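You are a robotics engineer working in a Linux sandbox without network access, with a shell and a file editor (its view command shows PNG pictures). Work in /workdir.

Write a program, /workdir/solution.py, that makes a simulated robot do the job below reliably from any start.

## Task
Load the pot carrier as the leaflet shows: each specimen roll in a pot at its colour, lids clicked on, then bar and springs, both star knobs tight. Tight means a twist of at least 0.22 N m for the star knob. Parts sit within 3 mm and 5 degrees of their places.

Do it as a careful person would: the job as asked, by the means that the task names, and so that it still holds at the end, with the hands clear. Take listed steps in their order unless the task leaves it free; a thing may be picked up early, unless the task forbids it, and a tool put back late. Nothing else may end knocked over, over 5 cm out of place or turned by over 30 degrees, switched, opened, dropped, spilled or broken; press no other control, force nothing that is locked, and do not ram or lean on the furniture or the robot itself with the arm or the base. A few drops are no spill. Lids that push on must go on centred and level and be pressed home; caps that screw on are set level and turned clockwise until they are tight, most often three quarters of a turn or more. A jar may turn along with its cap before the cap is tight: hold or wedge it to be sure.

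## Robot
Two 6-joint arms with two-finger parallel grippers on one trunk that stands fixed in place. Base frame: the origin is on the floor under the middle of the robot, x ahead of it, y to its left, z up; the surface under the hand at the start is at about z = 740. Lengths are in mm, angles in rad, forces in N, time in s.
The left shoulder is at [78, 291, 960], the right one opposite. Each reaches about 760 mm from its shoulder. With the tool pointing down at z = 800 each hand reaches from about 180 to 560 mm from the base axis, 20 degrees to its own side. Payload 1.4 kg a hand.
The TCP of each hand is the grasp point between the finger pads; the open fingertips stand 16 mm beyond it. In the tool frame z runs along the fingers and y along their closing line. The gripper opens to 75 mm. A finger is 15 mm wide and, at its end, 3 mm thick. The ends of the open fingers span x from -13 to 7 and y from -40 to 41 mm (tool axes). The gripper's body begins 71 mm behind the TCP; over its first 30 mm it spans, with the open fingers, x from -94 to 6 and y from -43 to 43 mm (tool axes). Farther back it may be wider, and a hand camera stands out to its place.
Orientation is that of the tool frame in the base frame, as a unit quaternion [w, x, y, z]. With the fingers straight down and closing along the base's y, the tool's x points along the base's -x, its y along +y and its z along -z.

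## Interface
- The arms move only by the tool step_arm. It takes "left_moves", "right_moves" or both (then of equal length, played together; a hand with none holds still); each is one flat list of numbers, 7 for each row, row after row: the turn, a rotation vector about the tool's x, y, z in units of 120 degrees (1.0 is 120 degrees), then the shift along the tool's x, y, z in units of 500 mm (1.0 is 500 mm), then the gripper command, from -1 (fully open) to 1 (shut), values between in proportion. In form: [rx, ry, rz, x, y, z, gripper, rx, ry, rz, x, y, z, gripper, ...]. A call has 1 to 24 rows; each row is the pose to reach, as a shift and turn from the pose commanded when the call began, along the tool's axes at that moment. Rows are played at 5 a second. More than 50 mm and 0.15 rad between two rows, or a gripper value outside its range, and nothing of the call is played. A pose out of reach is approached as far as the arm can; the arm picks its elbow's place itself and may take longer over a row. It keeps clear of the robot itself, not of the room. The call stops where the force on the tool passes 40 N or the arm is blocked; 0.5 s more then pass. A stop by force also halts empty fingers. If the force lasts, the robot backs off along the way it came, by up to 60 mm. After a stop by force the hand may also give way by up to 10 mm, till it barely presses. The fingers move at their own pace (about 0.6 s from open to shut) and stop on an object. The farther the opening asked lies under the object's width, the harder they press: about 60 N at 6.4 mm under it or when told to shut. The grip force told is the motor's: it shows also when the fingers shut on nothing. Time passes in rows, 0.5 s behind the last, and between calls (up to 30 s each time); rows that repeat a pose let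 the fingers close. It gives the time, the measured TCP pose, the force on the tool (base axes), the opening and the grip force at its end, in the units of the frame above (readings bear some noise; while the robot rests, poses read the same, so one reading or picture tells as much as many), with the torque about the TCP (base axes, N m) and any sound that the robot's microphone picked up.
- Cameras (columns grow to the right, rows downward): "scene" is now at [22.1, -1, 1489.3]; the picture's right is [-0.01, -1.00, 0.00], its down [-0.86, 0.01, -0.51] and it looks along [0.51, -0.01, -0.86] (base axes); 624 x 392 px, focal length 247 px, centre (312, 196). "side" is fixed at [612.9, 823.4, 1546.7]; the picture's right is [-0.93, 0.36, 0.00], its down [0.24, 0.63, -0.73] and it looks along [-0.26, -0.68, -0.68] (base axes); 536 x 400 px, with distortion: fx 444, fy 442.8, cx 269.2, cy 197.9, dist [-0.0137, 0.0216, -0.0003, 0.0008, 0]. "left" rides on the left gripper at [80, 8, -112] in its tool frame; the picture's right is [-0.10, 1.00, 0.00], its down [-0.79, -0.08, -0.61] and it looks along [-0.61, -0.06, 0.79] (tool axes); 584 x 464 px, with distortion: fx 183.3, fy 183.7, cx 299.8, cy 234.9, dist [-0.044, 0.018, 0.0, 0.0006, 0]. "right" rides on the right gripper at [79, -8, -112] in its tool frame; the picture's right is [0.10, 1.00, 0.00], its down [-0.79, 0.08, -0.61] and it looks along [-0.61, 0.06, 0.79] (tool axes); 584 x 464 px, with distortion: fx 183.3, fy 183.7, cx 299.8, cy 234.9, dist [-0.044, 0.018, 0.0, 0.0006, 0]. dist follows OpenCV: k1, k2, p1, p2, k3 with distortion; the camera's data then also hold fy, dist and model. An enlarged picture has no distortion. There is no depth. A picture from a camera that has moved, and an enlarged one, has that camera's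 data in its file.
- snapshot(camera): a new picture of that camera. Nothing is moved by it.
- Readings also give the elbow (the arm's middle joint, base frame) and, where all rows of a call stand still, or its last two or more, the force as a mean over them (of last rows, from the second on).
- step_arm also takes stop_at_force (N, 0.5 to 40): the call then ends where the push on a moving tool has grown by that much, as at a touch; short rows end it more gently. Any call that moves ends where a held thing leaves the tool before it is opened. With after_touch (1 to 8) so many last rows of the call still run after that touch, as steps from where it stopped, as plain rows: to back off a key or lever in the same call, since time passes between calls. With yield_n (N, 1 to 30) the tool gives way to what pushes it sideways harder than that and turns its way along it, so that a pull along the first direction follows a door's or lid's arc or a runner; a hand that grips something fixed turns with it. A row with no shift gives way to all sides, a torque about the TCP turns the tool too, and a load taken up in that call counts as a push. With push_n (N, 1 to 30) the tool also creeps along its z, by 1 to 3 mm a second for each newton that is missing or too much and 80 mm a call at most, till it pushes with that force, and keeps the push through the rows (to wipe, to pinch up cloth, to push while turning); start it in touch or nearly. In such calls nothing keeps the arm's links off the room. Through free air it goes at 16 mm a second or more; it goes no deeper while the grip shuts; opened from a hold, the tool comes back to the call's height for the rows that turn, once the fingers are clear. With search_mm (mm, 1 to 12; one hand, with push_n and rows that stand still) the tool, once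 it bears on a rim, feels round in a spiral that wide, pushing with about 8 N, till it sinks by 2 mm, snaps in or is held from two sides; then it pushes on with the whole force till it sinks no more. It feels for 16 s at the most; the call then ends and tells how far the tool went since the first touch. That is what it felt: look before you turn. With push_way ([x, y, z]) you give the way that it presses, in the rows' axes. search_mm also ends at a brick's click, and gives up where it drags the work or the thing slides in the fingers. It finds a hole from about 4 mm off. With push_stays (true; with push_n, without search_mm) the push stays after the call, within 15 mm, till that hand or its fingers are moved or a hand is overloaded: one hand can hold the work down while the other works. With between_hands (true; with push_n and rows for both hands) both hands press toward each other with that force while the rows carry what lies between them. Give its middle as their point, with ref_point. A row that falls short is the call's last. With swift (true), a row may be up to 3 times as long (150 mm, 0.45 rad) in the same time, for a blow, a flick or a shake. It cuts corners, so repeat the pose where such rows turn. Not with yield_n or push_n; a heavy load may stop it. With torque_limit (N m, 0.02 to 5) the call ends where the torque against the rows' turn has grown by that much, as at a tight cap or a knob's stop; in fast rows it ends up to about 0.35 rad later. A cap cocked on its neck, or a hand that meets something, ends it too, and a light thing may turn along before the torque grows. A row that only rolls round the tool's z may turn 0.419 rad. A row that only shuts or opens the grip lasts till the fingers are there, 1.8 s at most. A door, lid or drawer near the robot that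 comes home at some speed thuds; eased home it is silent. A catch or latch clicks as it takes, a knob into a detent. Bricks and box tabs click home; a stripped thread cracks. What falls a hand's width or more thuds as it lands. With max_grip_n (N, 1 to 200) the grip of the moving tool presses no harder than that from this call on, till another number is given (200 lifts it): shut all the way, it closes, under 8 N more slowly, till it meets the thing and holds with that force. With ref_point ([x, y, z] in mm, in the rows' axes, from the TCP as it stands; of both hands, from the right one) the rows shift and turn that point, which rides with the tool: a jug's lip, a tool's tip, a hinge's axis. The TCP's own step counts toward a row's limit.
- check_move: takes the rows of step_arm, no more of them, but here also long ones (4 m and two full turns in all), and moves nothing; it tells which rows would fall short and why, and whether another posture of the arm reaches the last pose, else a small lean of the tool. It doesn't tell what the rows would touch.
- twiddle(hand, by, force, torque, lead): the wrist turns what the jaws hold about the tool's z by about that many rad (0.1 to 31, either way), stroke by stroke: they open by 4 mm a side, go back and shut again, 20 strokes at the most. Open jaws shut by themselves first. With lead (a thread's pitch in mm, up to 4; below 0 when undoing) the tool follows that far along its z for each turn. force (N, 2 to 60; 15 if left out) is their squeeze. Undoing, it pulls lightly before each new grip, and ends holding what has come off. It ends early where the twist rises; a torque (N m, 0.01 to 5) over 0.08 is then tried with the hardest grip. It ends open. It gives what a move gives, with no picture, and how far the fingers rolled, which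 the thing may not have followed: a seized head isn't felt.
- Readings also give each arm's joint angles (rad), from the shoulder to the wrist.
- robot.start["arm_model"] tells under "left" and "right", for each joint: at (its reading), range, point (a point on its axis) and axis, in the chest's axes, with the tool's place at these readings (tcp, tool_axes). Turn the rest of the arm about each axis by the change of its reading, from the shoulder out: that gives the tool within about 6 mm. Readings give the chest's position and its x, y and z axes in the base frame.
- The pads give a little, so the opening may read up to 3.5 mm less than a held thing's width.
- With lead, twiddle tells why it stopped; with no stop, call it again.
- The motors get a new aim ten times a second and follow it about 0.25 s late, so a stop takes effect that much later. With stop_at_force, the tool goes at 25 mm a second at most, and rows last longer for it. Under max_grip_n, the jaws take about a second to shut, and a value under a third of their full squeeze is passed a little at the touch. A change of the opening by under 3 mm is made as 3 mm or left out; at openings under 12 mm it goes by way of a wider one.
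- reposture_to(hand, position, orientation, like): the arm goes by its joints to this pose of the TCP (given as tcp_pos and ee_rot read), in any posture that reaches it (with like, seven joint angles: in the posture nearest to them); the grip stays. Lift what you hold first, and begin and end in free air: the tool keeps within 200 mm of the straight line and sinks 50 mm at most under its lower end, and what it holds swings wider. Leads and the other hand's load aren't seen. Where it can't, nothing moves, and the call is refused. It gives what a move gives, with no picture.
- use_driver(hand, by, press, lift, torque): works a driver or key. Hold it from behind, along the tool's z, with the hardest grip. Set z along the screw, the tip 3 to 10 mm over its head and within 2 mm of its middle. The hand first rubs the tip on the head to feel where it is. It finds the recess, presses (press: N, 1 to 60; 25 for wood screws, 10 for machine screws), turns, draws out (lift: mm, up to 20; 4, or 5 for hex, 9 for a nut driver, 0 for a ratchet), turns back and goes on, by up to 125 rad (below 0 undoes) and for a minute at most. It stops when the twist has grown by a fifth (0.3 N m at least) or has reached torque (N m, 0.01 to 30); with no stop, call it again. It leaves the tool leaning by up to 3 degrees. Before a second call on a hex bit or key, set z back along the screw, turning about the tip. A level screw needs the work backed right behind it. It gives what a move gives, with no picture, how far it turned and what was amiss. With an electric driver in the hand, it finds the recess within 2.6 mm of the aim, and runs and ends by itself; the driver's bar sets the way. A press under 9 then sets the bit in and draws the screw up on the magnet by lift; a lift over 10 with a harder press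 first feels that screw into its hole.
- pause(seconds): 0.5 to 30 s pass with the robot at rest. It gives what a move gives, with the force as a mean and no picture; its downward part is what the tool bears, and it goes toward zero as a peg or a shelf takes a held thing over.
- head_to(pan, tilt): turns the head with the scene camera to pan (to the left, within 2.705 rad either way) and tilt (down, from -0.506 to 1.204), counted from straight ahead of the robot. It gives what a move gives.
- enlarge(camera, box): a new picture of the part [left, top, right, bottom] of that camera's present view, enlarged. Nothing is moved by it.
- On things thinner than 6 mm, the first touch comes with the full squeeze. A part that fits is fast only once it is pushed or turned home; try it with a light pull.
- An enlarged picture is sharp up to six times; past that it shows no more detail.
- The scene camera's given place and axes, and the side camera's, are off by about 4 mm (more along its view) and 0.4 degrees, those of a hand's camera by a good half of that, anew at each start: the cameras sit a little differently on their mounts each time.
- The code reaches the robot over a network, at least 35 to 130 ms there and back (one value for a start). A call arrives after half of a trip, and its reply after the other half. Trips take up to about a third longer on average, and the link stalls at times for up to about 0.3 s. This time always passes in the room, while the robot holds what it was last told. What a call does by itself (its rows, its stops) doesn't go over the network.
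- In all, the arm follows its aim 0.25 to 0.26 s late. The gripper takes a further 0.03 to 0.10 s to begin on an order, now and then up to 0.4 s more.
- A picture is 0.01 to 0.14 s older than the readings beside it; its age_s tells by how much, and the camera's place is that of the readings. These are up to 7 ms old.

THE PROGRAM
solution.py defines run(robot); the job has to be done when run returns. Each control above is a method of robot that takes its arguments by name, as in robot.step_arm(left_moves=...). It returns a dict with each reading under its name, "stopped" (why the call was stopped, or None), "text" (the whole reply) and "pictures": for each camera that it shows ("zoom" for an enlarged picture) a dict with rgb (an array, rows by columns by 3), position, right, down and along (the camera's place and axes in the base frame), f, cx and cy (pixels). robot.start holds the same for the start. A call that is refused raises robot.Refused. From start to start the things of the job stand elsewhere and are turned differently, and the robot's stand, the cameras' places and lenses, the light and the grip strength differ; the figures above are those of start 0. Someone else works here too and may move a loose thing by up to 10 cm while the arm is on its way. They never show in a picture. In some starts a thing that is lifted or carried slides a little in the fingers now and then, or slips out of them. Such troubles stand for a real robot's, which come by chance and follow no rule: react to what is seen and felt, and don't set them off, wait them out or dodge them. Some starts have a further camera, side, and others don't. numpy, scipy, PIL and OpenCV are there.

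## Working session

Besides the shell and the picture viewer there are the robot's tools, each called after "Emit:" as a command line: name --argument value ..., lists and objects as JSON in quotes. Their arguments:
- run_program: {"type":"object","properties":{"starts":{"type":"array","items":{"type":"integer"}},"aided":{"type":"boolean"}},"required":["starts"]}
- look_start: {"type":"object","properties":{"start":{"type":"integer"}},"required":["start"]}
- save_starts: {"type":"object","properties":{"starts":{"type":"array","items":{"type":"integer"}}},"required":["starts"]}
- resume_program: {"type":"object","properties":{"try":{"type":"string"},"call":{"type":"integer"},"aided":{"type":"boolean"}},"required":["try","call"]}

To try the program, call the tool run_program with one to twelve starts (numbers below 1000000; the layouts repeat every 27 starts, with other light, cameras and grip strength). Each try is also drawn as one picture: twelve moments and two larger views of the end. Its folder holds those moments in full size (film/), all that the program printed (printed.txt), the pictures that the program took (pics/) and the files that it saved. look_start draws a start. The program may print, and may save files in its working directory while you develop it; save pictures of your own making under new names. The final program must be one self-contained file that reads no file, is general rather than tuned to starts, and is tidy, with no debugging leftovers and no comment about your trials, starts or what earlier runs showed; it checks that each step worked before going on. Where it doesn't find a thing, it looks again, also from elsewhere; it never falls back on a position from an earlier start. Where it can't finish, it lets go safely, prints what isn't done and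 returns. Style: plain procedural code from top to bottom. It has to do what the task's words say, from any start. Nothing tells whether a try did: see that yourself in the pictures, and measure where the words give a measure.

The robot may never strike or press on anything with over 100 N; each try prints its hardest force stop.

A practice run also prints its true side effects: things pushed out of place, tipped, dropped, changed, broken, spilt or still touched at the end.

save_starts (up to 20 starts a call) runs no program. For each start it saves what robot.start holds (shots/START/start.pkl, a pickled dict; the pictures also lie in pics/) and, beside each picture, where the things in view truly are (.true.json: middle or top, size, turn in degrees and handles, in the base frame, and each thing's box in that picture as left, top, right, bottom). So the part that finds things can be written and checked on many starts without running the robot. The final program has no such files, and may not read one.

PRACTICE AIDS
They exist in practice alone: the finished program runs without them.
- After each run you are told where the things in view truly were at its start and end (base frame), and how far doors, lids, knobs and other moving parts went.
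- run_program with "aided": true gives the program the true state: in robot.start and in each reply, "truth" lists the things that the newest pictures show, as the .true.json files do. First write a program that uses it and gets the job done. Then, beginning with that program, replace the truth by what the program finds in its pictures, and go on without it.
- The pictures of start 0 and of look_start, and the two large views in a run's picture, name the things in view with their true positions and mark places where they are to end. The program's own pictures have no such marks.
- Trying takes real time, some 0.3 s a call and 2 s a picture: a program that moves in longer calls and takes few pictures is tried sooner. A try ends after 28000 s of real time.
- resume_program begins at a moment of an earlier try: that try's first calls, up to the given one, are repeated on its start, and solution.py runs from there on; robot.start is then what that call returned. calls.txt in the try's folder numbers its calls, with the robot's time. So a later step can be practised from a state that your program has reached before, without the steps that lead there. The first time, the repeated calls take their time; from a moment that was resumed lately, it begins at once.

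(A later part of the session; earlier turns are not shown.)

View /workdir/m.png

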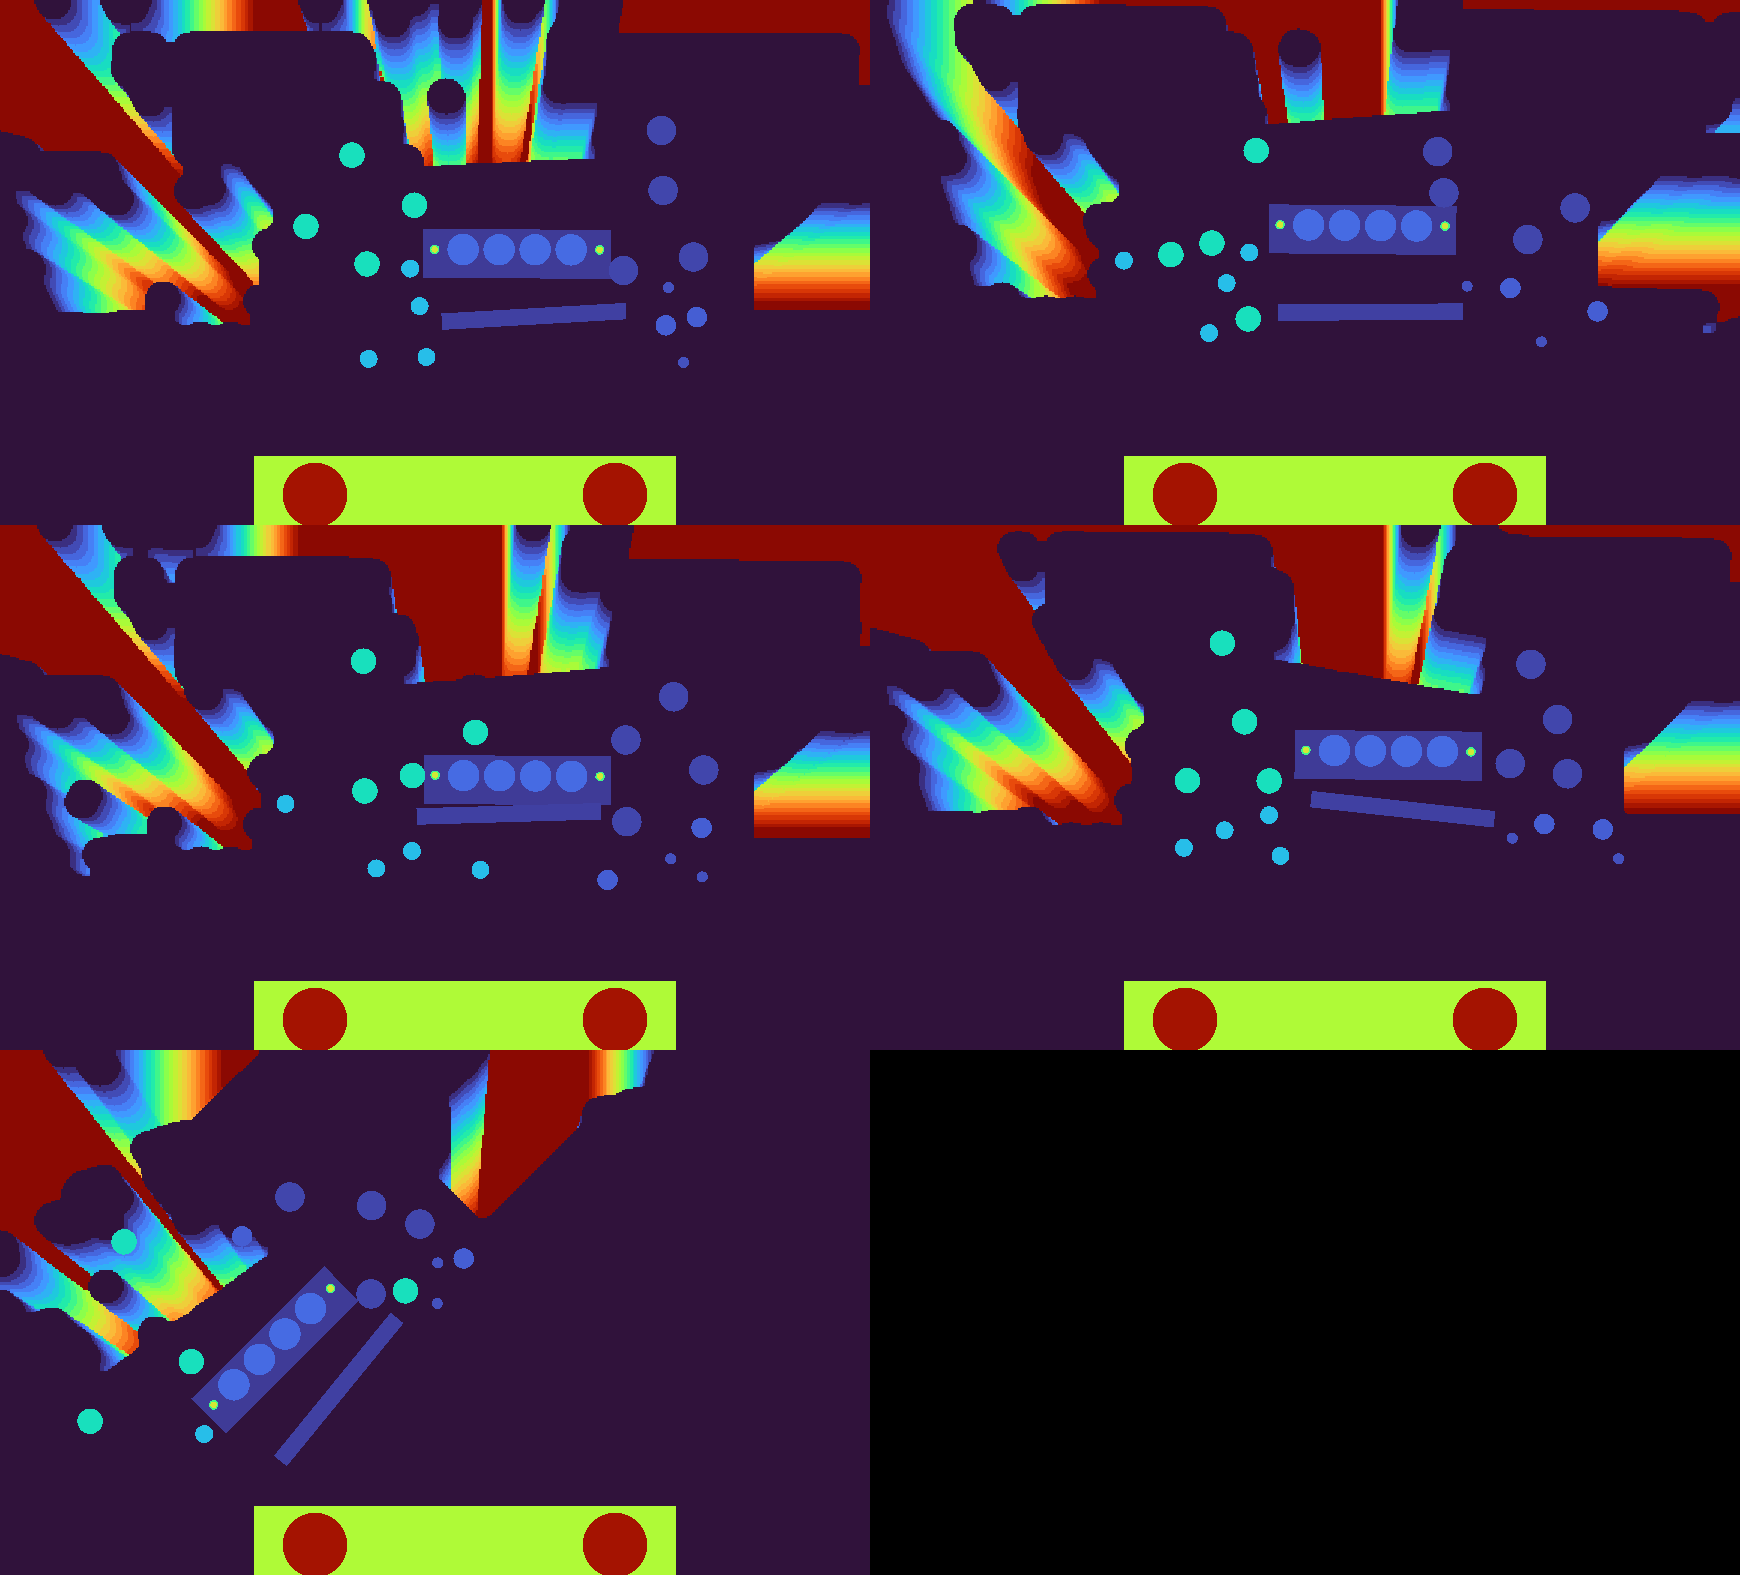

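```bash
cd /workdir && wc -l src/*.py dev/*.py && cat src/a_geometry.py src/b_models.py
```

```text
  132 src/a_geometry.py
   90 src/b_models.py
  385 src/c_estimate.py
  176 src/d_search.py
  198 src/e_plan.py
    9 dev/ba2.py
   18 dev/barr.py
   19 dev/cars.py
   11 dev/clut.py
   17 dev/det.py
   25 dev/exp1.py
   44 dev/exp2.py
   29 dev/exp3.py
   20 dev/exp4.py
   44 dev/exp_base.py
   45 dev/fing.py
   29 dev/fitk.py
   30 dev/geo0.py
    9 dev/geo1.py
   69 dev/geo2.py
   20 dev/gview.py
   16 dev/gview2.py
   17 dev/k0.py
   53 dev/kin.py
   32 dev/lay2.py
   42 dev/lib.py
   10 dev/mont.py
  104 dev/sfm.py
    3 dev/v1.py
   19 dev/v2.py
    8 dev/v3.py
   12 dev/v4.py
 1735 total
import itertools

import cv2
import numpy as np
from scipy.spatial.transform import Rotation

cv2.setNumThreads(1)

# ----------------------------------------------------------------------------
# Frames and arm kinematics (mm, rad)
# ----------------------------------------------------------------------------

SIDE = {"left": 1, "right": -1}
TABLE = 740.0
UP = np.array([0.0, 0.0, 1.0])
POINT_DOWN = np.diag([-1.0, 1.0, -1.0])
LINKS = np.array([[20, 0, 0], [0, 0, 264], [245, 0, 60], [0, 0, -74.07], [0, 0, 0], [-44, 0, -166.23]])
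JOINT_AXES = (2, 1, 1, 1, 0, 2)
JOINT_LOW = np.array([-2.5, -1.536, -1.536, -3.107, -1.536, -2.059])
JOINT_HIGH = np.array([2.5, 2.059, 1.483, -0.035, 1.536, 2.059])


def turn(axis, angle):
    c, s = np.cos(angle), np.sin(angle)
    if axis == 0:
        return np.array([[1, 0, 0], [0, c, -s], [0, s, c]])
    if axis == 1:
        return np.array([[c, 0, s], [0, 1, 0], [-s, 0, c]])
    return np.array([[c, -s, 0], [s, c, 0], [0, 0, 1]])


def pose(rotation=np.eye(3), position=(0, 0, 0)):
    result = np.eye(4)
    result[:3, :3], result[:3, 3] = rotation, position
    return result


def shift(x=0.0, y=0.0, z=0.0):
    return pose(position=(x, y, z))


def inverse(frame):
    return pose(frame[:3, :3].T, -frame[:3, :3].T @ frame[:3, 3])


def apply(frame, points):
    return np.asarray(points, float) @ frame[:3, :3].T + frame[:3, 3]


def unit(vector):
    return vector / (np.linalg.norm(vector, axis=-1, keepdims=True) + 1e-12)


def rotation_of(vector):
    return cv2.Rodrigues(np.array(vector, float))[0]


def vector_of(rotation):
    return Rotation.from_matrix(rotation).as_rotvec()


def small_pose(values):
    return pose(rotation_of(values[3:]), values[:3])


def wrap(angle):
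    return (angle + np.pi) % (2 * np.pi) - np.pi


def shoulder(hand):
    return np.array([60.0, 300.0 * SIDE[hand], 960.0])


def bearing(hand, point):
    """Direction in which the arm has to swing to point at a place."""
    return np.arctan2(point[1] - shoulder(hand)[1], point[0] - shoulder(hand)[0])


def chain(hand, q):
    """Tool pose, and a point on and the direction of each joint's axis."""
    point, rotation, points, axes = shoulder(hand), np.eye(3), [], []
    for angle, axis, link in zip(q, JOINT_AXES, LINKS):
        points.append(point)
        axes.append(rotation[:, axis])
        rotation = rotation @ turn(axis, angle)
        point = point + rotation @ link
    return pose(rotation @ POINT_DOWN, point), np.array(points), np.array(axes)


def forward(hand, q):
    return chain(hand, q)[0]


def solve_joints(hand, tool):
    """Joint angles for a tool pose, or None where the arm is too short."""
    rotation = tool[:3, :3] @ POINT_DOWN
    wrist = tool[:3, 3] - rotation @ LINKS[5] - shoulder(hand)
    yaw = np.arctan2(wrist[1], wrist[0])
    local = turn(2, -yaw) @ rotation
    pitch = np.arctan2(local[0, 2], local[2, 2])
    reach = turn(2, -yaw) @ wrist - turn(1, pitch) @ LINKS[3] - LINKS[0]
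    upper, lower = LINKS[1, 2], np.hypot(LINKS[2, 0], LINKS[2, 2])
    cosine = (reach @ reach - upper**2 - lower**2) / (2 * upper * lower)
    if abs(cosine) > 1:
        return None
    bend = np.arccos(cosine)
    lift = np.arctan2(reach[0], reach[2]) - np.arctan2(lower * np.sin(bend), upper + lower * np.cos(bend))
    elbow = bend - np.arctan2(LINKS[2, 0], LINKS[2, 2])
    swing = -np.arcsin(np.clip(local[1, 2], -1, 1))
    return np.array([yaw, lift, elbow, pitch - lift - elbow, swing, np.arctan2(local[1, 0], local[1, 1])])


def joint_room(q):
    """Angle left before the nearest joint stop; negative beyond it."""
    return -1.0 if q is None else float(np.min(np.minimum(q - JOINT_LOW, JOINT_HIGH - q)))


def hand_pose(position, yaw, lean=0.0, cant=0.0):
    """Tool pointing down, leaning about its closing line towards yaw, canted about the line it faces along."""
    return pose(turn(2, yaw) @ turn(0, cant) @ turn(1, -lean) @ POINT_DOWN, position)


def gravity_torques(tool, points, axes, load):
    """Torque (N m) that the links' weight and a load (kg) put on each joint."""
    centres = np.array([(points[1] + points[2]) / 2, (points[2] + points[3]) / 2, points[3], points[4],
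                        apply(tool, [-34, 0, -96]), tool[:3, 3]])
    masses = np.array([1.2, 1.0, 0.35, 0.35, 0.75, load])
    carried = masses * (np.array([1, 2, 3, 4, 5, 5]) >= np.arange(6)[:, None])
    lever = carried @ centres - carried.sum(1)[:, None] * points
    return 9.81e-3 * (axes[:, 1] * lever[:, 0] - axes[:, 0] * lever[:, 1])


# ----------------------------------------------------------------------------
# Shapes of the parts and of the gripper
# ----------------------------------------------------------------------------

COLOURS = ("red", "yellow", "green", "blue")
PLATE_TOP, RING_TOP, POST_SHOULDER, POST_TOP = 12.0, 30.0, 98.0, 144.0
RING_X = (-108.0, -36.0, 36.0, 108.0)
POST_X = (-165.0, 165.0)
LABEL_Y = -42.0
SIZE = {  # radius, height
    "pot": (23.0, 80.0), "roll": (15.4, 63.0), "lid": (27.0, 16.0),
    "spring": (8.6, 20.0), "knob": (17.5, 25.0), "bar": (14.0, 14.0),
}
HAND_CAMERA = {}


def circle(radius, z, x=0.0, y=0.0, count=48):
    angles = np.arange(count) * 2 * np.pi / count
    return np.c_[x + radius * np.cos(angles), y + radius * np.sin(angles), np.full(count, float(z))]


def lathe(profile, x=0.0, y=0.0):
    return np.vstack([circle(radius, z, x, y) for radius, z in profile])


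def block(xs, ys, zs):
    return np.array(list(itertools.product(xs, ys, zs)), float)


def shape(points, channel, sign=1, error=0.15):
    """A convex outline; sign tells if the channel is higher inside (1), or may be higher on either side (0)."""
    return {"points": points, "channel": channel, "sign": sign, "error": error}


def shapes_of(kind, colours):
    """The outlines by which a part is seen, in its own frame; the first is the one that it is searched by."""
    if kind == "carrier":
        labels = [block((x - 20, x + 20), (LABEL_Y - 7, LABEL_Y + 7), [PLATE_TOP + 0.1]) for x in RING_X]
        post = [(4, POST_SHOULDER), (4, POST_TOP - 1.3), (2.7, POST_TOP)]
        return ([shape(label, colour) for label, colour in zip(labels, colours)]
                + [shape(circle(4.35, 14, x, y), "dark", 1, 0.3) for x in (-172, 172) for y in (-41, 28)]
                + [shape(circle(radius, 29.7, x), "dark", 0, 0.3) for x in RING_X for radius in (25.2, 28.8)]
                + [shape(lathe(post, x), "dark", 0, 0.2) for x in POST_X])
    if kind == "fingertips":
        tip = np.array([[5.4, 37.45, 16], [6.1, 40.2, 15.9], [-7.1, 37.65, 16.8], [-31.3, 38.5, -10], [1.3, 47.3, 0]])
        return [shape(tip * [1, side, 1], "dark") for side in (-1, 1)]
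    if kind == "bar":
        return ([shape(block((-182, 182), (-14, 14), (0, 14)), "red")]
                + [shape(circle(5, 14, x), "dark") for x in POST_X])
    if kind == "pot":
        return [shape(circle(20.2, 78.7), "dark"), shape(lathe([(22.9, 0.3), (22.9, 79.6)]), "dark", 0, 0.3)]
    if kind == "lid":
        return [shape(lathe([(27, 0.7), (27, 14.6), (25.8, 16)]), "teal")]
    if kind == "roll":
        return [shape(lathe([(15.6, 0), (15.6, 63)]), "pale " + colours[0], 1, 0.6)]
    if kind == "spring":
        return [shape(lathe([(8.6, 1.6), (8.6, 18.4)]), "yellow", 1, 0.3)]
    return [shape(lathe([(16.9, 14.5), (16.9, 24)]), "dark", 1, 0.8)]


def solids_of(kind):
    """Upright cylinders (x, y, radius, bottom, top) and boxes (low corner, high corner) that fill a part."""
    if kind == "carrier":
        return ([(x, 0, 29, PLATE_TOP, RING_TOP) for x in RING_X]
                + [(x, 0, 7, PLATE_TOP, POST_SHOULDER) for x in POST_X]
                + [(x, 0, 4, POST_SHOULDER, POST_TOP) for x in POST_X] + [((-185, -55, 0), (185, 38, PLATE_TOP))])
    if kind == "fingertips":
        return []
    if kind == "bar":
        return [((-182, -14, 0), (182, 14, 14))]
    if kind == "knob":
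        return [(0, 0, 10, 0, 14), (0, 0, 18, 14, 25)]
    return [(0, 0, SIZE[kind][0], 0, SIZE[kind][1])]


# Sections of a finger: tool z, least and greatest tool x, thickness.
FINGER = np.array([[16, -7, 6, 3], [0, -22, 6, 9], [-10, -31, 7, 14], [-30, -47, 7, 21],
                   [-42, -62, 7, 23], [-50, -94, 7, 24], [-66, -94, 7, 24]], float)


def gripper_pieces(opening):
    """Convex pieces of the fingers and the gripper's body, in the tool frame."""
    pieces = [block((-94, 6), (-44, 44), (-86, -60)), lathe([(30, -80), (30, -200)], -44)]
    for side in (-1, 1):
        sections = [block((low, high), (side * opening / 2, side * (opening / 2 + thick)), [z])
                    for z, low, high, thick in FINGER]
        pieces += [np.vstack(pair) for pair in zip(sections, sections[1:])]
    return pieces
```

```bash
cd /workdir && cat src/c_estimate.py
```

```text
# ----------------------------------------------------------------------------
# What is known: one Kalman filter over the arms' errors, the cameras' mounts
# and the pose of every part
# ----------------------------------------------------------------------------

FLEX = np.radians([0, 0.04, 0.05, 0.33, 0.8, 0])  # rad per N m of gravity torque
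PLAY = np.radians([0.11, 0.06, 0.06, 0.07, 0.13, 0.09])
ON_TABLE = np.array([1, 1, 0, 0, 0, 0.0])

belief = {}  # mean, covariance and the named slots in them
arms = {}  # per hand: motor angles, opening, load and the pose last commanded
things = {}  # per part: kind, the frame it hangs on, its nominal pose there, its shapes


def start_belief():
    belief.update(mean=np.zeros(0), cov=np.zeros((0, 0)), slots={})
    things.clear()
    set_slot("scene", [3, 3, 6, 0.007, 0.007, 0.007])
    for hand in SIDE:
        set_slot((hand, "offset"), np.radians([1, 1, 1, 2, 2, 2.5]))
        set_slot((hand, "flex"), np.radians([0, 0.02, 0.04, 0.12, 0.3, 0]))
        set_slot((hand, "play"), PLAY)
        set_slot((hand, "mount"), [2, 2, 3.5, 0.004, 0.004, 0.004])


def set_slot(name, sigmas):
    """Start six values afresh at zero, with these spreads and tied to nothing."""
    if name not in belief["slots"]:
        size = len(belief["mean"])
        belief["slots"][name] = slice(size, size + 6)
        belief["mean"] = np.pad(belief["mean"], (0, 6))
        belief["cov"] = np.pad(belief["cov"], (0, 6))
    slot = belief["slots"][name]
    belief["mean"][slot] = belief["cov"][slot] = belief["cov"][:, slot] = 0
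    belief["cov"][slot, slot] = np.diag(np.square(sigmas))


def loosen(name, sigmas):
    slot = belief["slots"][name]
    belief["cov"][slot, slot] += np.diag(np.square(sigmas))


def value(name):
    return belief["mean"][belief["slots"][name]]


def joint_errors(hand, q):
    """True minus read joint angles, and the gravity torques behind the flex."""
    torques = gravity_torques(*chain(hand, q), arms[hand]["load"])
    return value((hand, "offset")) + (FLEX + value((hand, "flex"))) * torques, torques


def attach(parent, parent_rate, nominal, name):
    """A frame that hangs on another by the six values of a slot, and its twist per unit of the belief."""
    frame = parent @ nominal @ small_pose(value(name))
    axes, rate = frame[:3, :3], parent_rate.copy()
    slot = belief["slots"][name]
    rate[:3, slot] += np.hstack([(parent @ nominal)[:3, :3], np.cross(frame[:3, 3], axes.T).T])
    rate[3:, slot.start + 3:slot.stop] += axes
    return frame, rate


def frame_of(name):
    """Believed pose of the base (None), a tool or a part, and its twist per unit of the belief."""
    rate = np.zeros((6, len(belief["mean"])))
    if name is None:
        return np.eye(4), rate
    if name in things:
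        return attach(*frame_of(things[name]["parent"]), things[name]["nominal"], name)
    errors, torques = joint_errors(name, arms[name]["q"])
    tool, points, axes = chain(name, arms[name]["q"] + errors + value((name, "play")))
    screws = np.hstack([np.cross(points, axes), axes]).T
    rate[:, belief["slots"][name, "offset"]] = rate[:, belief["slots"][name, "play"]] = screws
    rate[:, belief["slots"][name, "flex"]] = screws * torques
    return tool, rate


def where(name):
    if name in things:
        return where(things[name]["parent"]) @ things[name]["nominal"] @ small_pose(value(name))
    return np.eye(4) if name is None else frame_of(name)[0]


def camera_frame(view):
    if view["camera"] in SIDE:
        return attach(*frame_of(view["camera"]), HAND_CAMERA[view["camera"]], (view["camera"], "mount"))
    return attach(*frame_of(None), view["pose"], "scene")


def put(name, parent, nominal, sigmas):
    """Believe a part to be at this pose in its parent's frame."""
    things[name].update(parent=parent, nominal=nominal)
    set_slot(name, sigmas)


def add_thing(name, kind, nominal, sigmas, colours=()):
    things[name] = {"kind": kind, "colours": colours, "shapes": shapes_of(kind, colours), "solids": solids_of(kind)}
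    put(name, None, nominal, sigmas)


def note_joints(hand, q):
    """Take in new motor angles; what was learnt about the joints' play fades as they turn."""
    travel, slot = np.abs(q - arms[hand]["q"]), belief["slots"][hand, "play"]
    kept = np.exp(-travel / 0.15)
    belief["mean"][slot] *= kept
    belief["cov"][slot] *= kept[:, None]
    belief["cov"][:, slot] *= kept
    loosen((hand, "play"), np.sqrt((1 - kept**2) * PLAY**2 + np.minimum(travel / 2, 0.4 * PLAY) ** 2 * kept**2))
    arms[hand]["q"] = q


def correct(prior, information, pull):
    """Set the belief to the prior corrected by a measurement, linearised at the present mean."""
    mean, cov = prior
    posterior = np.linalg.solve(np.eye(len(mean)) + cov @ information, cov)
    belief["cov"] = (posterior + posterior.T) / 2
    belief["mean"] = mean + belief["cov"] @ (pull + information @ (belief["mean"] - mean))


# ----------------------------------------------------------------------------
# Pictures: outlines of the known shapes are fitted to colour edges
# ----------------------------------------------------------------------------


def make_view(camera, picture):
    """A picture with its lens, scaled so that the grey bench reads 1 in each colour."""
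    rgb = picture["rgb"].astype(np.float32)
    sample = rgb[::4, ::4].reshape(-1, 3) + 1
    sample = sample[sample.mean(1) > 0.55 * np.percentile(sample.mean(1), 80)]
    grey = np.ones(3)
    for spread in (0.3, 0.15, 0.08):
        scaled = sample / grey
        plain = np.ptp(scaled, axis=1) < spread * scaled.mean(1)
        grey = np.median(sample[plain], 0) if plain.sum() > 50 else grey
    axes = np.array([picture["right"], picture["down"], picture["along"]]).T
    return {"camera": camera, "rgb": rgb / (grey if grey.max() > 1 else 128).astype(np.float32), "channels": {},
            "pose": pose(Rotation.from_matrix(axes).as_matrix(), picture["position"]),
            "focal": np.array([picture["f"], picture.get("fy", picture["f"])]),
            "centre": np.array([picture["cx"], picture["cy"]]) - 0.5,
            "dist": np.array(picture.get("dist", np.zeros(5)), float), "size": np.array(rgb.shape[1::-1])}


def channel(view, name):
    """How strongly each pixel shows a colour, darkness or any pattern; about 0 on the bench."""
    if name not in view["channels"]:
        red, green, blue = cv2.split(cv2.GaussianBlur(view["rgb"], (0, 0), 0.6))
        light, window = (red + green + blue) / 3, np.ones((5, 5))
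        chroma = {"red": lambda: red - np.maximum(green, blue),
                  "yellow": lambda: np.minimum(red, green) - blue,
                  "green": lambda: 1.5 * (green - np.maximum(red, blue)),
                  "blue": lambda: 1.3 * (blue - np.maximum(red, green)),
                  "teal": lambda: 1.3 * (np.minimum(green, blue) - red)}
        if name in chroma:
            image = np.clip(chroma[name]() / (0.4 + 0.6 * light), 0, 0.9)
        elif name == "dark":
            image = 1 - light
        elif name == "busy":
            image = np.maximum(1 - (cv2.erode(light, window) + 0.1) / (cv2.dilate(light, window) + 0.1),
                               np.ptp([red, green, blue], axis=0) / (light + 0.2))
        else:
            image = np.clip(3 * channel(view, name.removeprefix("pale ")) - 0.1, 0, 0.4)
        view["channels"][name] = image
    return view["channels"][name]


def to_pixels(view, local):
    """Pixels of points given in the camera's frame."""
    flat = local[..., :2] / np.maximum(local[..., 2:], 1.0)
    k1, k2, p1, p2, k3 = view["dist"]
    x, y = flat[..., 0], flat[..., 1]
    r2 = np.minimum(x * x + y * y, 5.0)
    radial = 1 + r2 * (k1 + r2 * (k2 + r2 * k3))
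    bent = np.stack([x * radial + 2 * p1 * x * y + p2 * (r2 + 2 * x * x),
                     y * radial + p1 * (r2 + 2 * y * y) + 2 * p2 * x * y], -1)
    return bent * view["focal"] + view["centre"]


def on_level(view, camera, pixels, z):
    """Where the rays through these pixels meet a level plane; NaN for rays that miss it."""
    lens = np.array([[view["focal"][0], 0, view["centre"][0]], [0, view["focal"][1], view["centre"][1]], [0, 0, 1]])
    flat = cv2.undistortPoints(np.array(pixels, float).reshape(-1, 1, 2), lens, view["dist"]).reshape(-1, 2)
    rays = np.c_[flat, np.ones(len(flat))] @ camera[:3, :3].T
    length = (z - camera[2, 3]) / np.minimum(rays[:, 2], -1e-6)
    return camera[:3, 3] + rays * np.where((rays[:, 2] < -0.1) & (length > 0), length, np.nan)[:, None]


def sample_at(image, pixels):
    grid = np.asarray(pixels, np.float32).reshape(-1, pixels.shape[-2], 2)
    return cv2.remap(image, grid, None, cv2.INTER_LINEAR, borderMode=cv2.BORDER_REPLICATE).reshape(pixels.shape[:-1])


def in_picture(view, pixels, margin=3):
    return np.all((pixels > margin) & (pixels < view["size"] - 1 - margin), -1)


def outline(view, camera, points):
    """Samples along the outline of convex points: their places, pixels, outward normals and pixel gradients."""
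    local = apply(inverse(camera), points)
    if local[:, 2].min() < 15:
        return None
    order = cv2.convexHull((1000 * local[:, :2] / local[:, 2:]).astype(np.float32), returnPoints=False).ravel()
    corners = local[np.r_[order, order[0]]]
    run = np.r_[0, np.cumsum(np.linalg.norm(np.diff(corners[:, :2] / corners[:, 2:], axis=0), axis=1))] * view["focal"][0]
    if run[-1] < 14 or len(order) < 3:
        return None
    count = int(np.clip(run[-1] / 4, 16, 110))
    marks = (np.arange(count) + 0.5) * run[-1] / count
    index = np.searchsorted(run, marks) - 1
    share = ((marks - run[index]) / (run[index + 1] - run[index]))[:, None]
    near, far = (1 - share) / corners[index, 2:], share / corners[index + 1, 2:]
    local = (near * corners[index] + far * corners[index + 1]) / (near + far)
    pixels = to_pixels(view, local)
    slopes = (to_pixels(view, local[:, None] + 0.01 * np.eye(3)) - pixels[:, None]) / 0.01
    along = unit(np.einsum("ni,nij->nj", corners[index + 1] - corners[index], slopes))
    normals = np.c_[along[:, 1], -along[:, 0]]
    return {"places": apply(camera, local), "pixels": pixels, "normals": normals, "depth": local[:, 2],
            "slopes": camera[:3, :3] @ slopes}


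def ray_hits(solid, origin, targets, swell):
    """Whether the stretches from origin to each target pass through a solid (all in the solid's frame)."""
    rays = targets - origin
    rays = np.where(np.abs(rays) < 1e-9, 1e-9, rays)
    if len(solid) == 2:
        low, high = (np.array(solid[0]) - swell - origin) / rays, (np.array(solid[1]) + swell - origin) / rays
        enter, leave = np.minimum(low, high).max(1), np.maximum(low, high).min(1)
    else:
        x, y, radius, bottom, top = solid
        offset, square = origin[:2] - (x, y), np.sum(rays[:, :2] ** 2, 1)
        middle = -(rays[:, :2] @ offset) / square
        half = middle**2 - (offset @ offset - (radius + swell) ** 2) / square
        half = np.sqrt(np.maximum(half, 0)) - (half < 0)
        low, high = (bottom - origin[2]) / rays[:, 2], (top + swell - origin[2]) / rays[:, 2]
        enter, leave = np.maximum(middle - half, np.minimum(low, high)), np.minimum(middle + half, np.maximum(low, high))
    return (enter < leave) & (leave > 0) & ((1 - enter) * np.linalg.norm(rays, axis=1) > 3 * swell + 2)


def paint(mask, view, local):
    """Fill the outline of convex points, given in the camera's frame."""
    local = local[local[:, 2] > 5]
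    if len(local) > 2:
        cv2.fillConvexPoly(mask, cv2.convexHull(np.clip(to_pixels(view, local), -3000, 3000).astype(np.int32)), 1)


def robot_mask(view):
    """Pixels in which the robot's own hands or arms may hide the bench."""
    if "mask" in view:
        return view["mask"]
    camera, mask = camera_frame(view)[0], np.zeros(view["size"][::-1], np.uint8)
    for hand in SIDE:
        tool = inverse(camera) @ where(hand)
        for piece in gripper_pieces(arms[hand]["opening"]):
            paint(mask, view, apply(tool, piece))
        if hand != view["camera"]:
            points = chain(hand, arms[hand]["q"])[1]
            joints = apply(inverse(camera), [points[0] - 120 * UP, *points[1:5], apply(where(hand), HAND_CAMERA[hand][:3, 3])])
            for start, end, radius in zip(joints, joints[1:], (55, 58, 52, 70, 26)):
                if min(start[2], end[2]) > 60:
                    paint(mask, view, np.vstack([circle(radius, 0, count=12) + joint for joint in (start, end)]))
    reach = int(2 + view["focal"][0] * 0.012)
    view["mask"] = cv2.dilate(mask, cv2.getStructuringElement(cv2.MORPH_ELLIPSE, (2 * reach + 1,) * 2))
    return view["mask"]


def visible_outlines(view, names):
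    """The outlines of these parts as they should appear, without the samples that something hides."""
    camera, camera_rate = camera_frame(view)
    found = []
    for name in names:
        frame, rate = frame_of(name)
        for form in things[name]["shapes"]:
            line = outline(view, camera, apply(frame, form["points"]))
            if line is not None and in_picture(view, line["pixels"]).sum() > 4:
                line["pixels"] -= 0.5 * form["sign"] * line["normals"]  # blur makes a dark or coloured patch look smaller
                found.append({**line, "thing": name, "shape": form, "rate": rate - camera_rate, "total": len(line["depth"])})
    if not found:
        return found
    places, pixels, depth = (np.concatenate([line[key] for line in found]) for key in ("places", "pixels", "depth"))
    owners = np.concatenate([[line["thing"]] * line["total"] for line in found])
    seen = in_picture(view, pixels) & (depth > 45) & (sample_at(robot_mask(view), pixels) == 0)
    for name in things:
        frame, check = where(name), np.flatnonzero(seen if name == "carrier" else seen & (owners != name))
        origin, targets = apply(inverse(frame), camera[:3, 3]), apply(inverse(frame), places[check])
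        for solid in things[name]["solids"]:
            seen[check[ray_hits(solid, origin, targets, -0.8 if name == "carrier" else 1.0)]] = False
    for line, keep in zip(found, np.split(seen, np.cumsum([line["total"] for line in found])[:-1])):
        for key in ("places", "pixels", "normals", "depth", "slopes"):
            line[key] = line[key][keep]
    return [line for line in found if len(line["depth"]) > 4]


def twist_rows(places, gradients):
    return np.c_[gradients, np.cross(places, gradients)]


def blur_of(view, line):
    """Half the width (px) over which an edge of this outline is judged."""
    return float(np.clip(line["shape"]["error"] * view["focal"][0] / line["depth"].mean(), 1.0, 4.0))


def contrast(view, line, moves):
    """How well an outline, moved by each of these pixel offsets, parts its colour from the surroundings."""
    image, step = channel(view, line["shape"]["channel"]), (0.7 + blur_of(view, line)) * line["normals"]
    pixels = line["pixels"] + moves[:, None]
    return np.clip(sample_at(image, pixels - step) - sample_at(image, pixels + step), -0.1, 0.35).mean(1) / 0.35


def best_move(view, line, spread):
    """The pixel offset at which an outline fits best, within a covariance, and its score."""
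    reach = np.minimum(3.5 * np.sqrt(np.diag(spread)), 110)
    step = max(1.0, reach.max() / 30)
    moves = np.stack(np.meshgrid(*[np.arange(-r, r + step, step) for r in reach]), -1).reshape(-1, 2)
    distance = np.einsum("ni,ij,nj->n", moves, np.linalg.inv(spread), moves)
    moves, distance = moves[distance < 13], distance[distance < 13]
    scores = contrast(view, line, moves)
    best = np.argmax(scores - 0.012 * distance)
    return moves[best], scores[best]


def align_roughly(view, names):
    """Find whole outlines one by one, each narrowing the search for the next."""
    mean = belief["mean"].copy()
    lines = [line for line in visible_outlines(view, names) if line["shape"]["sign"] > 0 and len(line["depth"]) > 0.45 * line["total"]]
    for line in sorted(lines, key=lambda line: (line["shape"]["channel"] == "dark", line["thing"] != "carrier", line["depth"].mean())):
        rows = twist_rows(np.tile(line["places"].mean(0), (2, 1)), line["slopes"].mean(0).T) @ line["rate"]
        noise = np.eye(2) * (1.0 + 0.01 * np.ptp(line["pixels"], axis=0).max() + blur_of(view, line)) ** 2
        spread = rows @ belief["cov"] @ rows.T + noise
        if np.trace(spread) < 2 * np.trace(noise) or np.trace(spread) > 2 * 70**2:
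            continue
        move, score = best_move(view, {**line, "pixels": line["pixels"] + rows @ (belief["mean"] - mean)}, spread)
        if score > 0.4:
            gain = belief["cov"] @ rows.T @ np.linalg.inv(spread)
            belief["mean"] = belief["mean"] + gain @ move
            belief["cov"] = belief["cov"] - gain @ rows @ belief["cov"]


def find_edges(view, line, reach):
    """Offset along each normal to the best edge within reach (px), and that edge's strength."""
    half = blur_of(view, line)
    steps = np.arange(-int(2 * (reach.max() + half)) - 2, int(2 * (reach.max() + half)) + 3) / 2
    image, along = channel(view, line["shape"]["channel"]), line["normals"][:, ::-1] * [-1, 1]
    pixels = line["pixels"][:, None] + steps[:, None] * line["normals"][:, None]
    profile = np.mean([sample_at(image, pixels + side * along[:, None]) for side in (-1, 0, 1)], 0)
    gap = int(round(2 * half))
    drop = profile[:, :-2 * gap] - profile[:, 2 * gap:]
    drop = cv2.blur(drop, (2 * (gap // 2) - 1, 1))
    drop, steps = (drop * line["shape"]["sign"] if line["shape"]["sign"] else np.abs(drop)), steps[gap:-gap]
    left, middle, right = drop[:, :-2], drop[:, 1:-1], drop[:, 2:]
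    peaks = (middle >= left) & (middle > right) & (np.abs(steps[1:-1]) <= reach[:, None])
    worth = np.where(peaks, middle * np.exp(-1.2 * (steps[1:-1] / reach[:, None]) ** 2), -1)
    pick = np.arange(len(drop)), worth.argmax(1)
    fine = (left[pick] - right[pick]) / np.minimum(left[pick] - 2 * middle[pick] + right[pick], -1e-6) / 4
    return steps[1:-1][pick[1]] + np.clip(fine, -0.25, 0.25), np.where(worth[pick] > 0, middle[pick], 0)


def fit_view(view, names, rounds=4):
    """Correct the belief by one picture; returns per part the share of its outline in view and of that found."""
    prior = belief["mean"].copy(), belief["cov"].copy()
    align_roughly(view, names)
    for number in range(rounds):
        lines = visible_outlines(view, names)
        information, pull = np.zeros_like(belief["cov"]), np.zeros_like(belief["mean"])
        for line in lines:
            rows = twist_rows(line["places"], np.einsum("nij,nj->ni", line["slopes"], line["normals"]))
            noise = np.hypot(0.3, line["shape"]["error"] * view["focal"][0] / line["depth"])
            spread = np.sqrt(np.einsum("ni,ij,nj->n", rows, line["rate"] @ belief["cov"] @ line["rate"].T, rows) + 1e-9)
            slack = np.minimum(np.hypot(spread, noise) + 1.0 * 0.4**number, 12)
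            line["offset"], strength = find_edges(view, line, 3 * slack + 0.5)
            faint = 0.12 if line["shape"]["sign"] else 0.05
            line["good"] = (strength > faint) & (np.abs(line["offset"]) < 2.5 * noise + 0.7)
            weights = (strength > faint) / (1 + (line["offset"] / (1.5 * slack)) ** 2) ** 2 / noise**2 * 6 / line["total"]
            line["weights"] = weights = weights * ((strength > faint).mean() > 0.35) * (line["shape"]["sign"] != 0 or number > 0)
            information += line["rate"].T @ (rows.T * weights @ rows) @ line["rate"]
            pull += line["rate"].T @ (rows.T @ (weights * line["offset"]))
        correct(prior, information, pull)
    view["lines"] = lines
    support = {}
    for name in names:
        own = [line for line in lines if line["thing"] == name and line["shape"]["sign"]]
        own = own if name == "carrier" else [line for line in own if line["shape"] is things[name]["shapes"][0]]
        seen = sum(len(line["good"]) for line in own)
        support[name] = (seen / max(sum(line["total"] for line in own), 1), sum(line["good"].sum() for line in own) / max(seen, 1))
    return support
```

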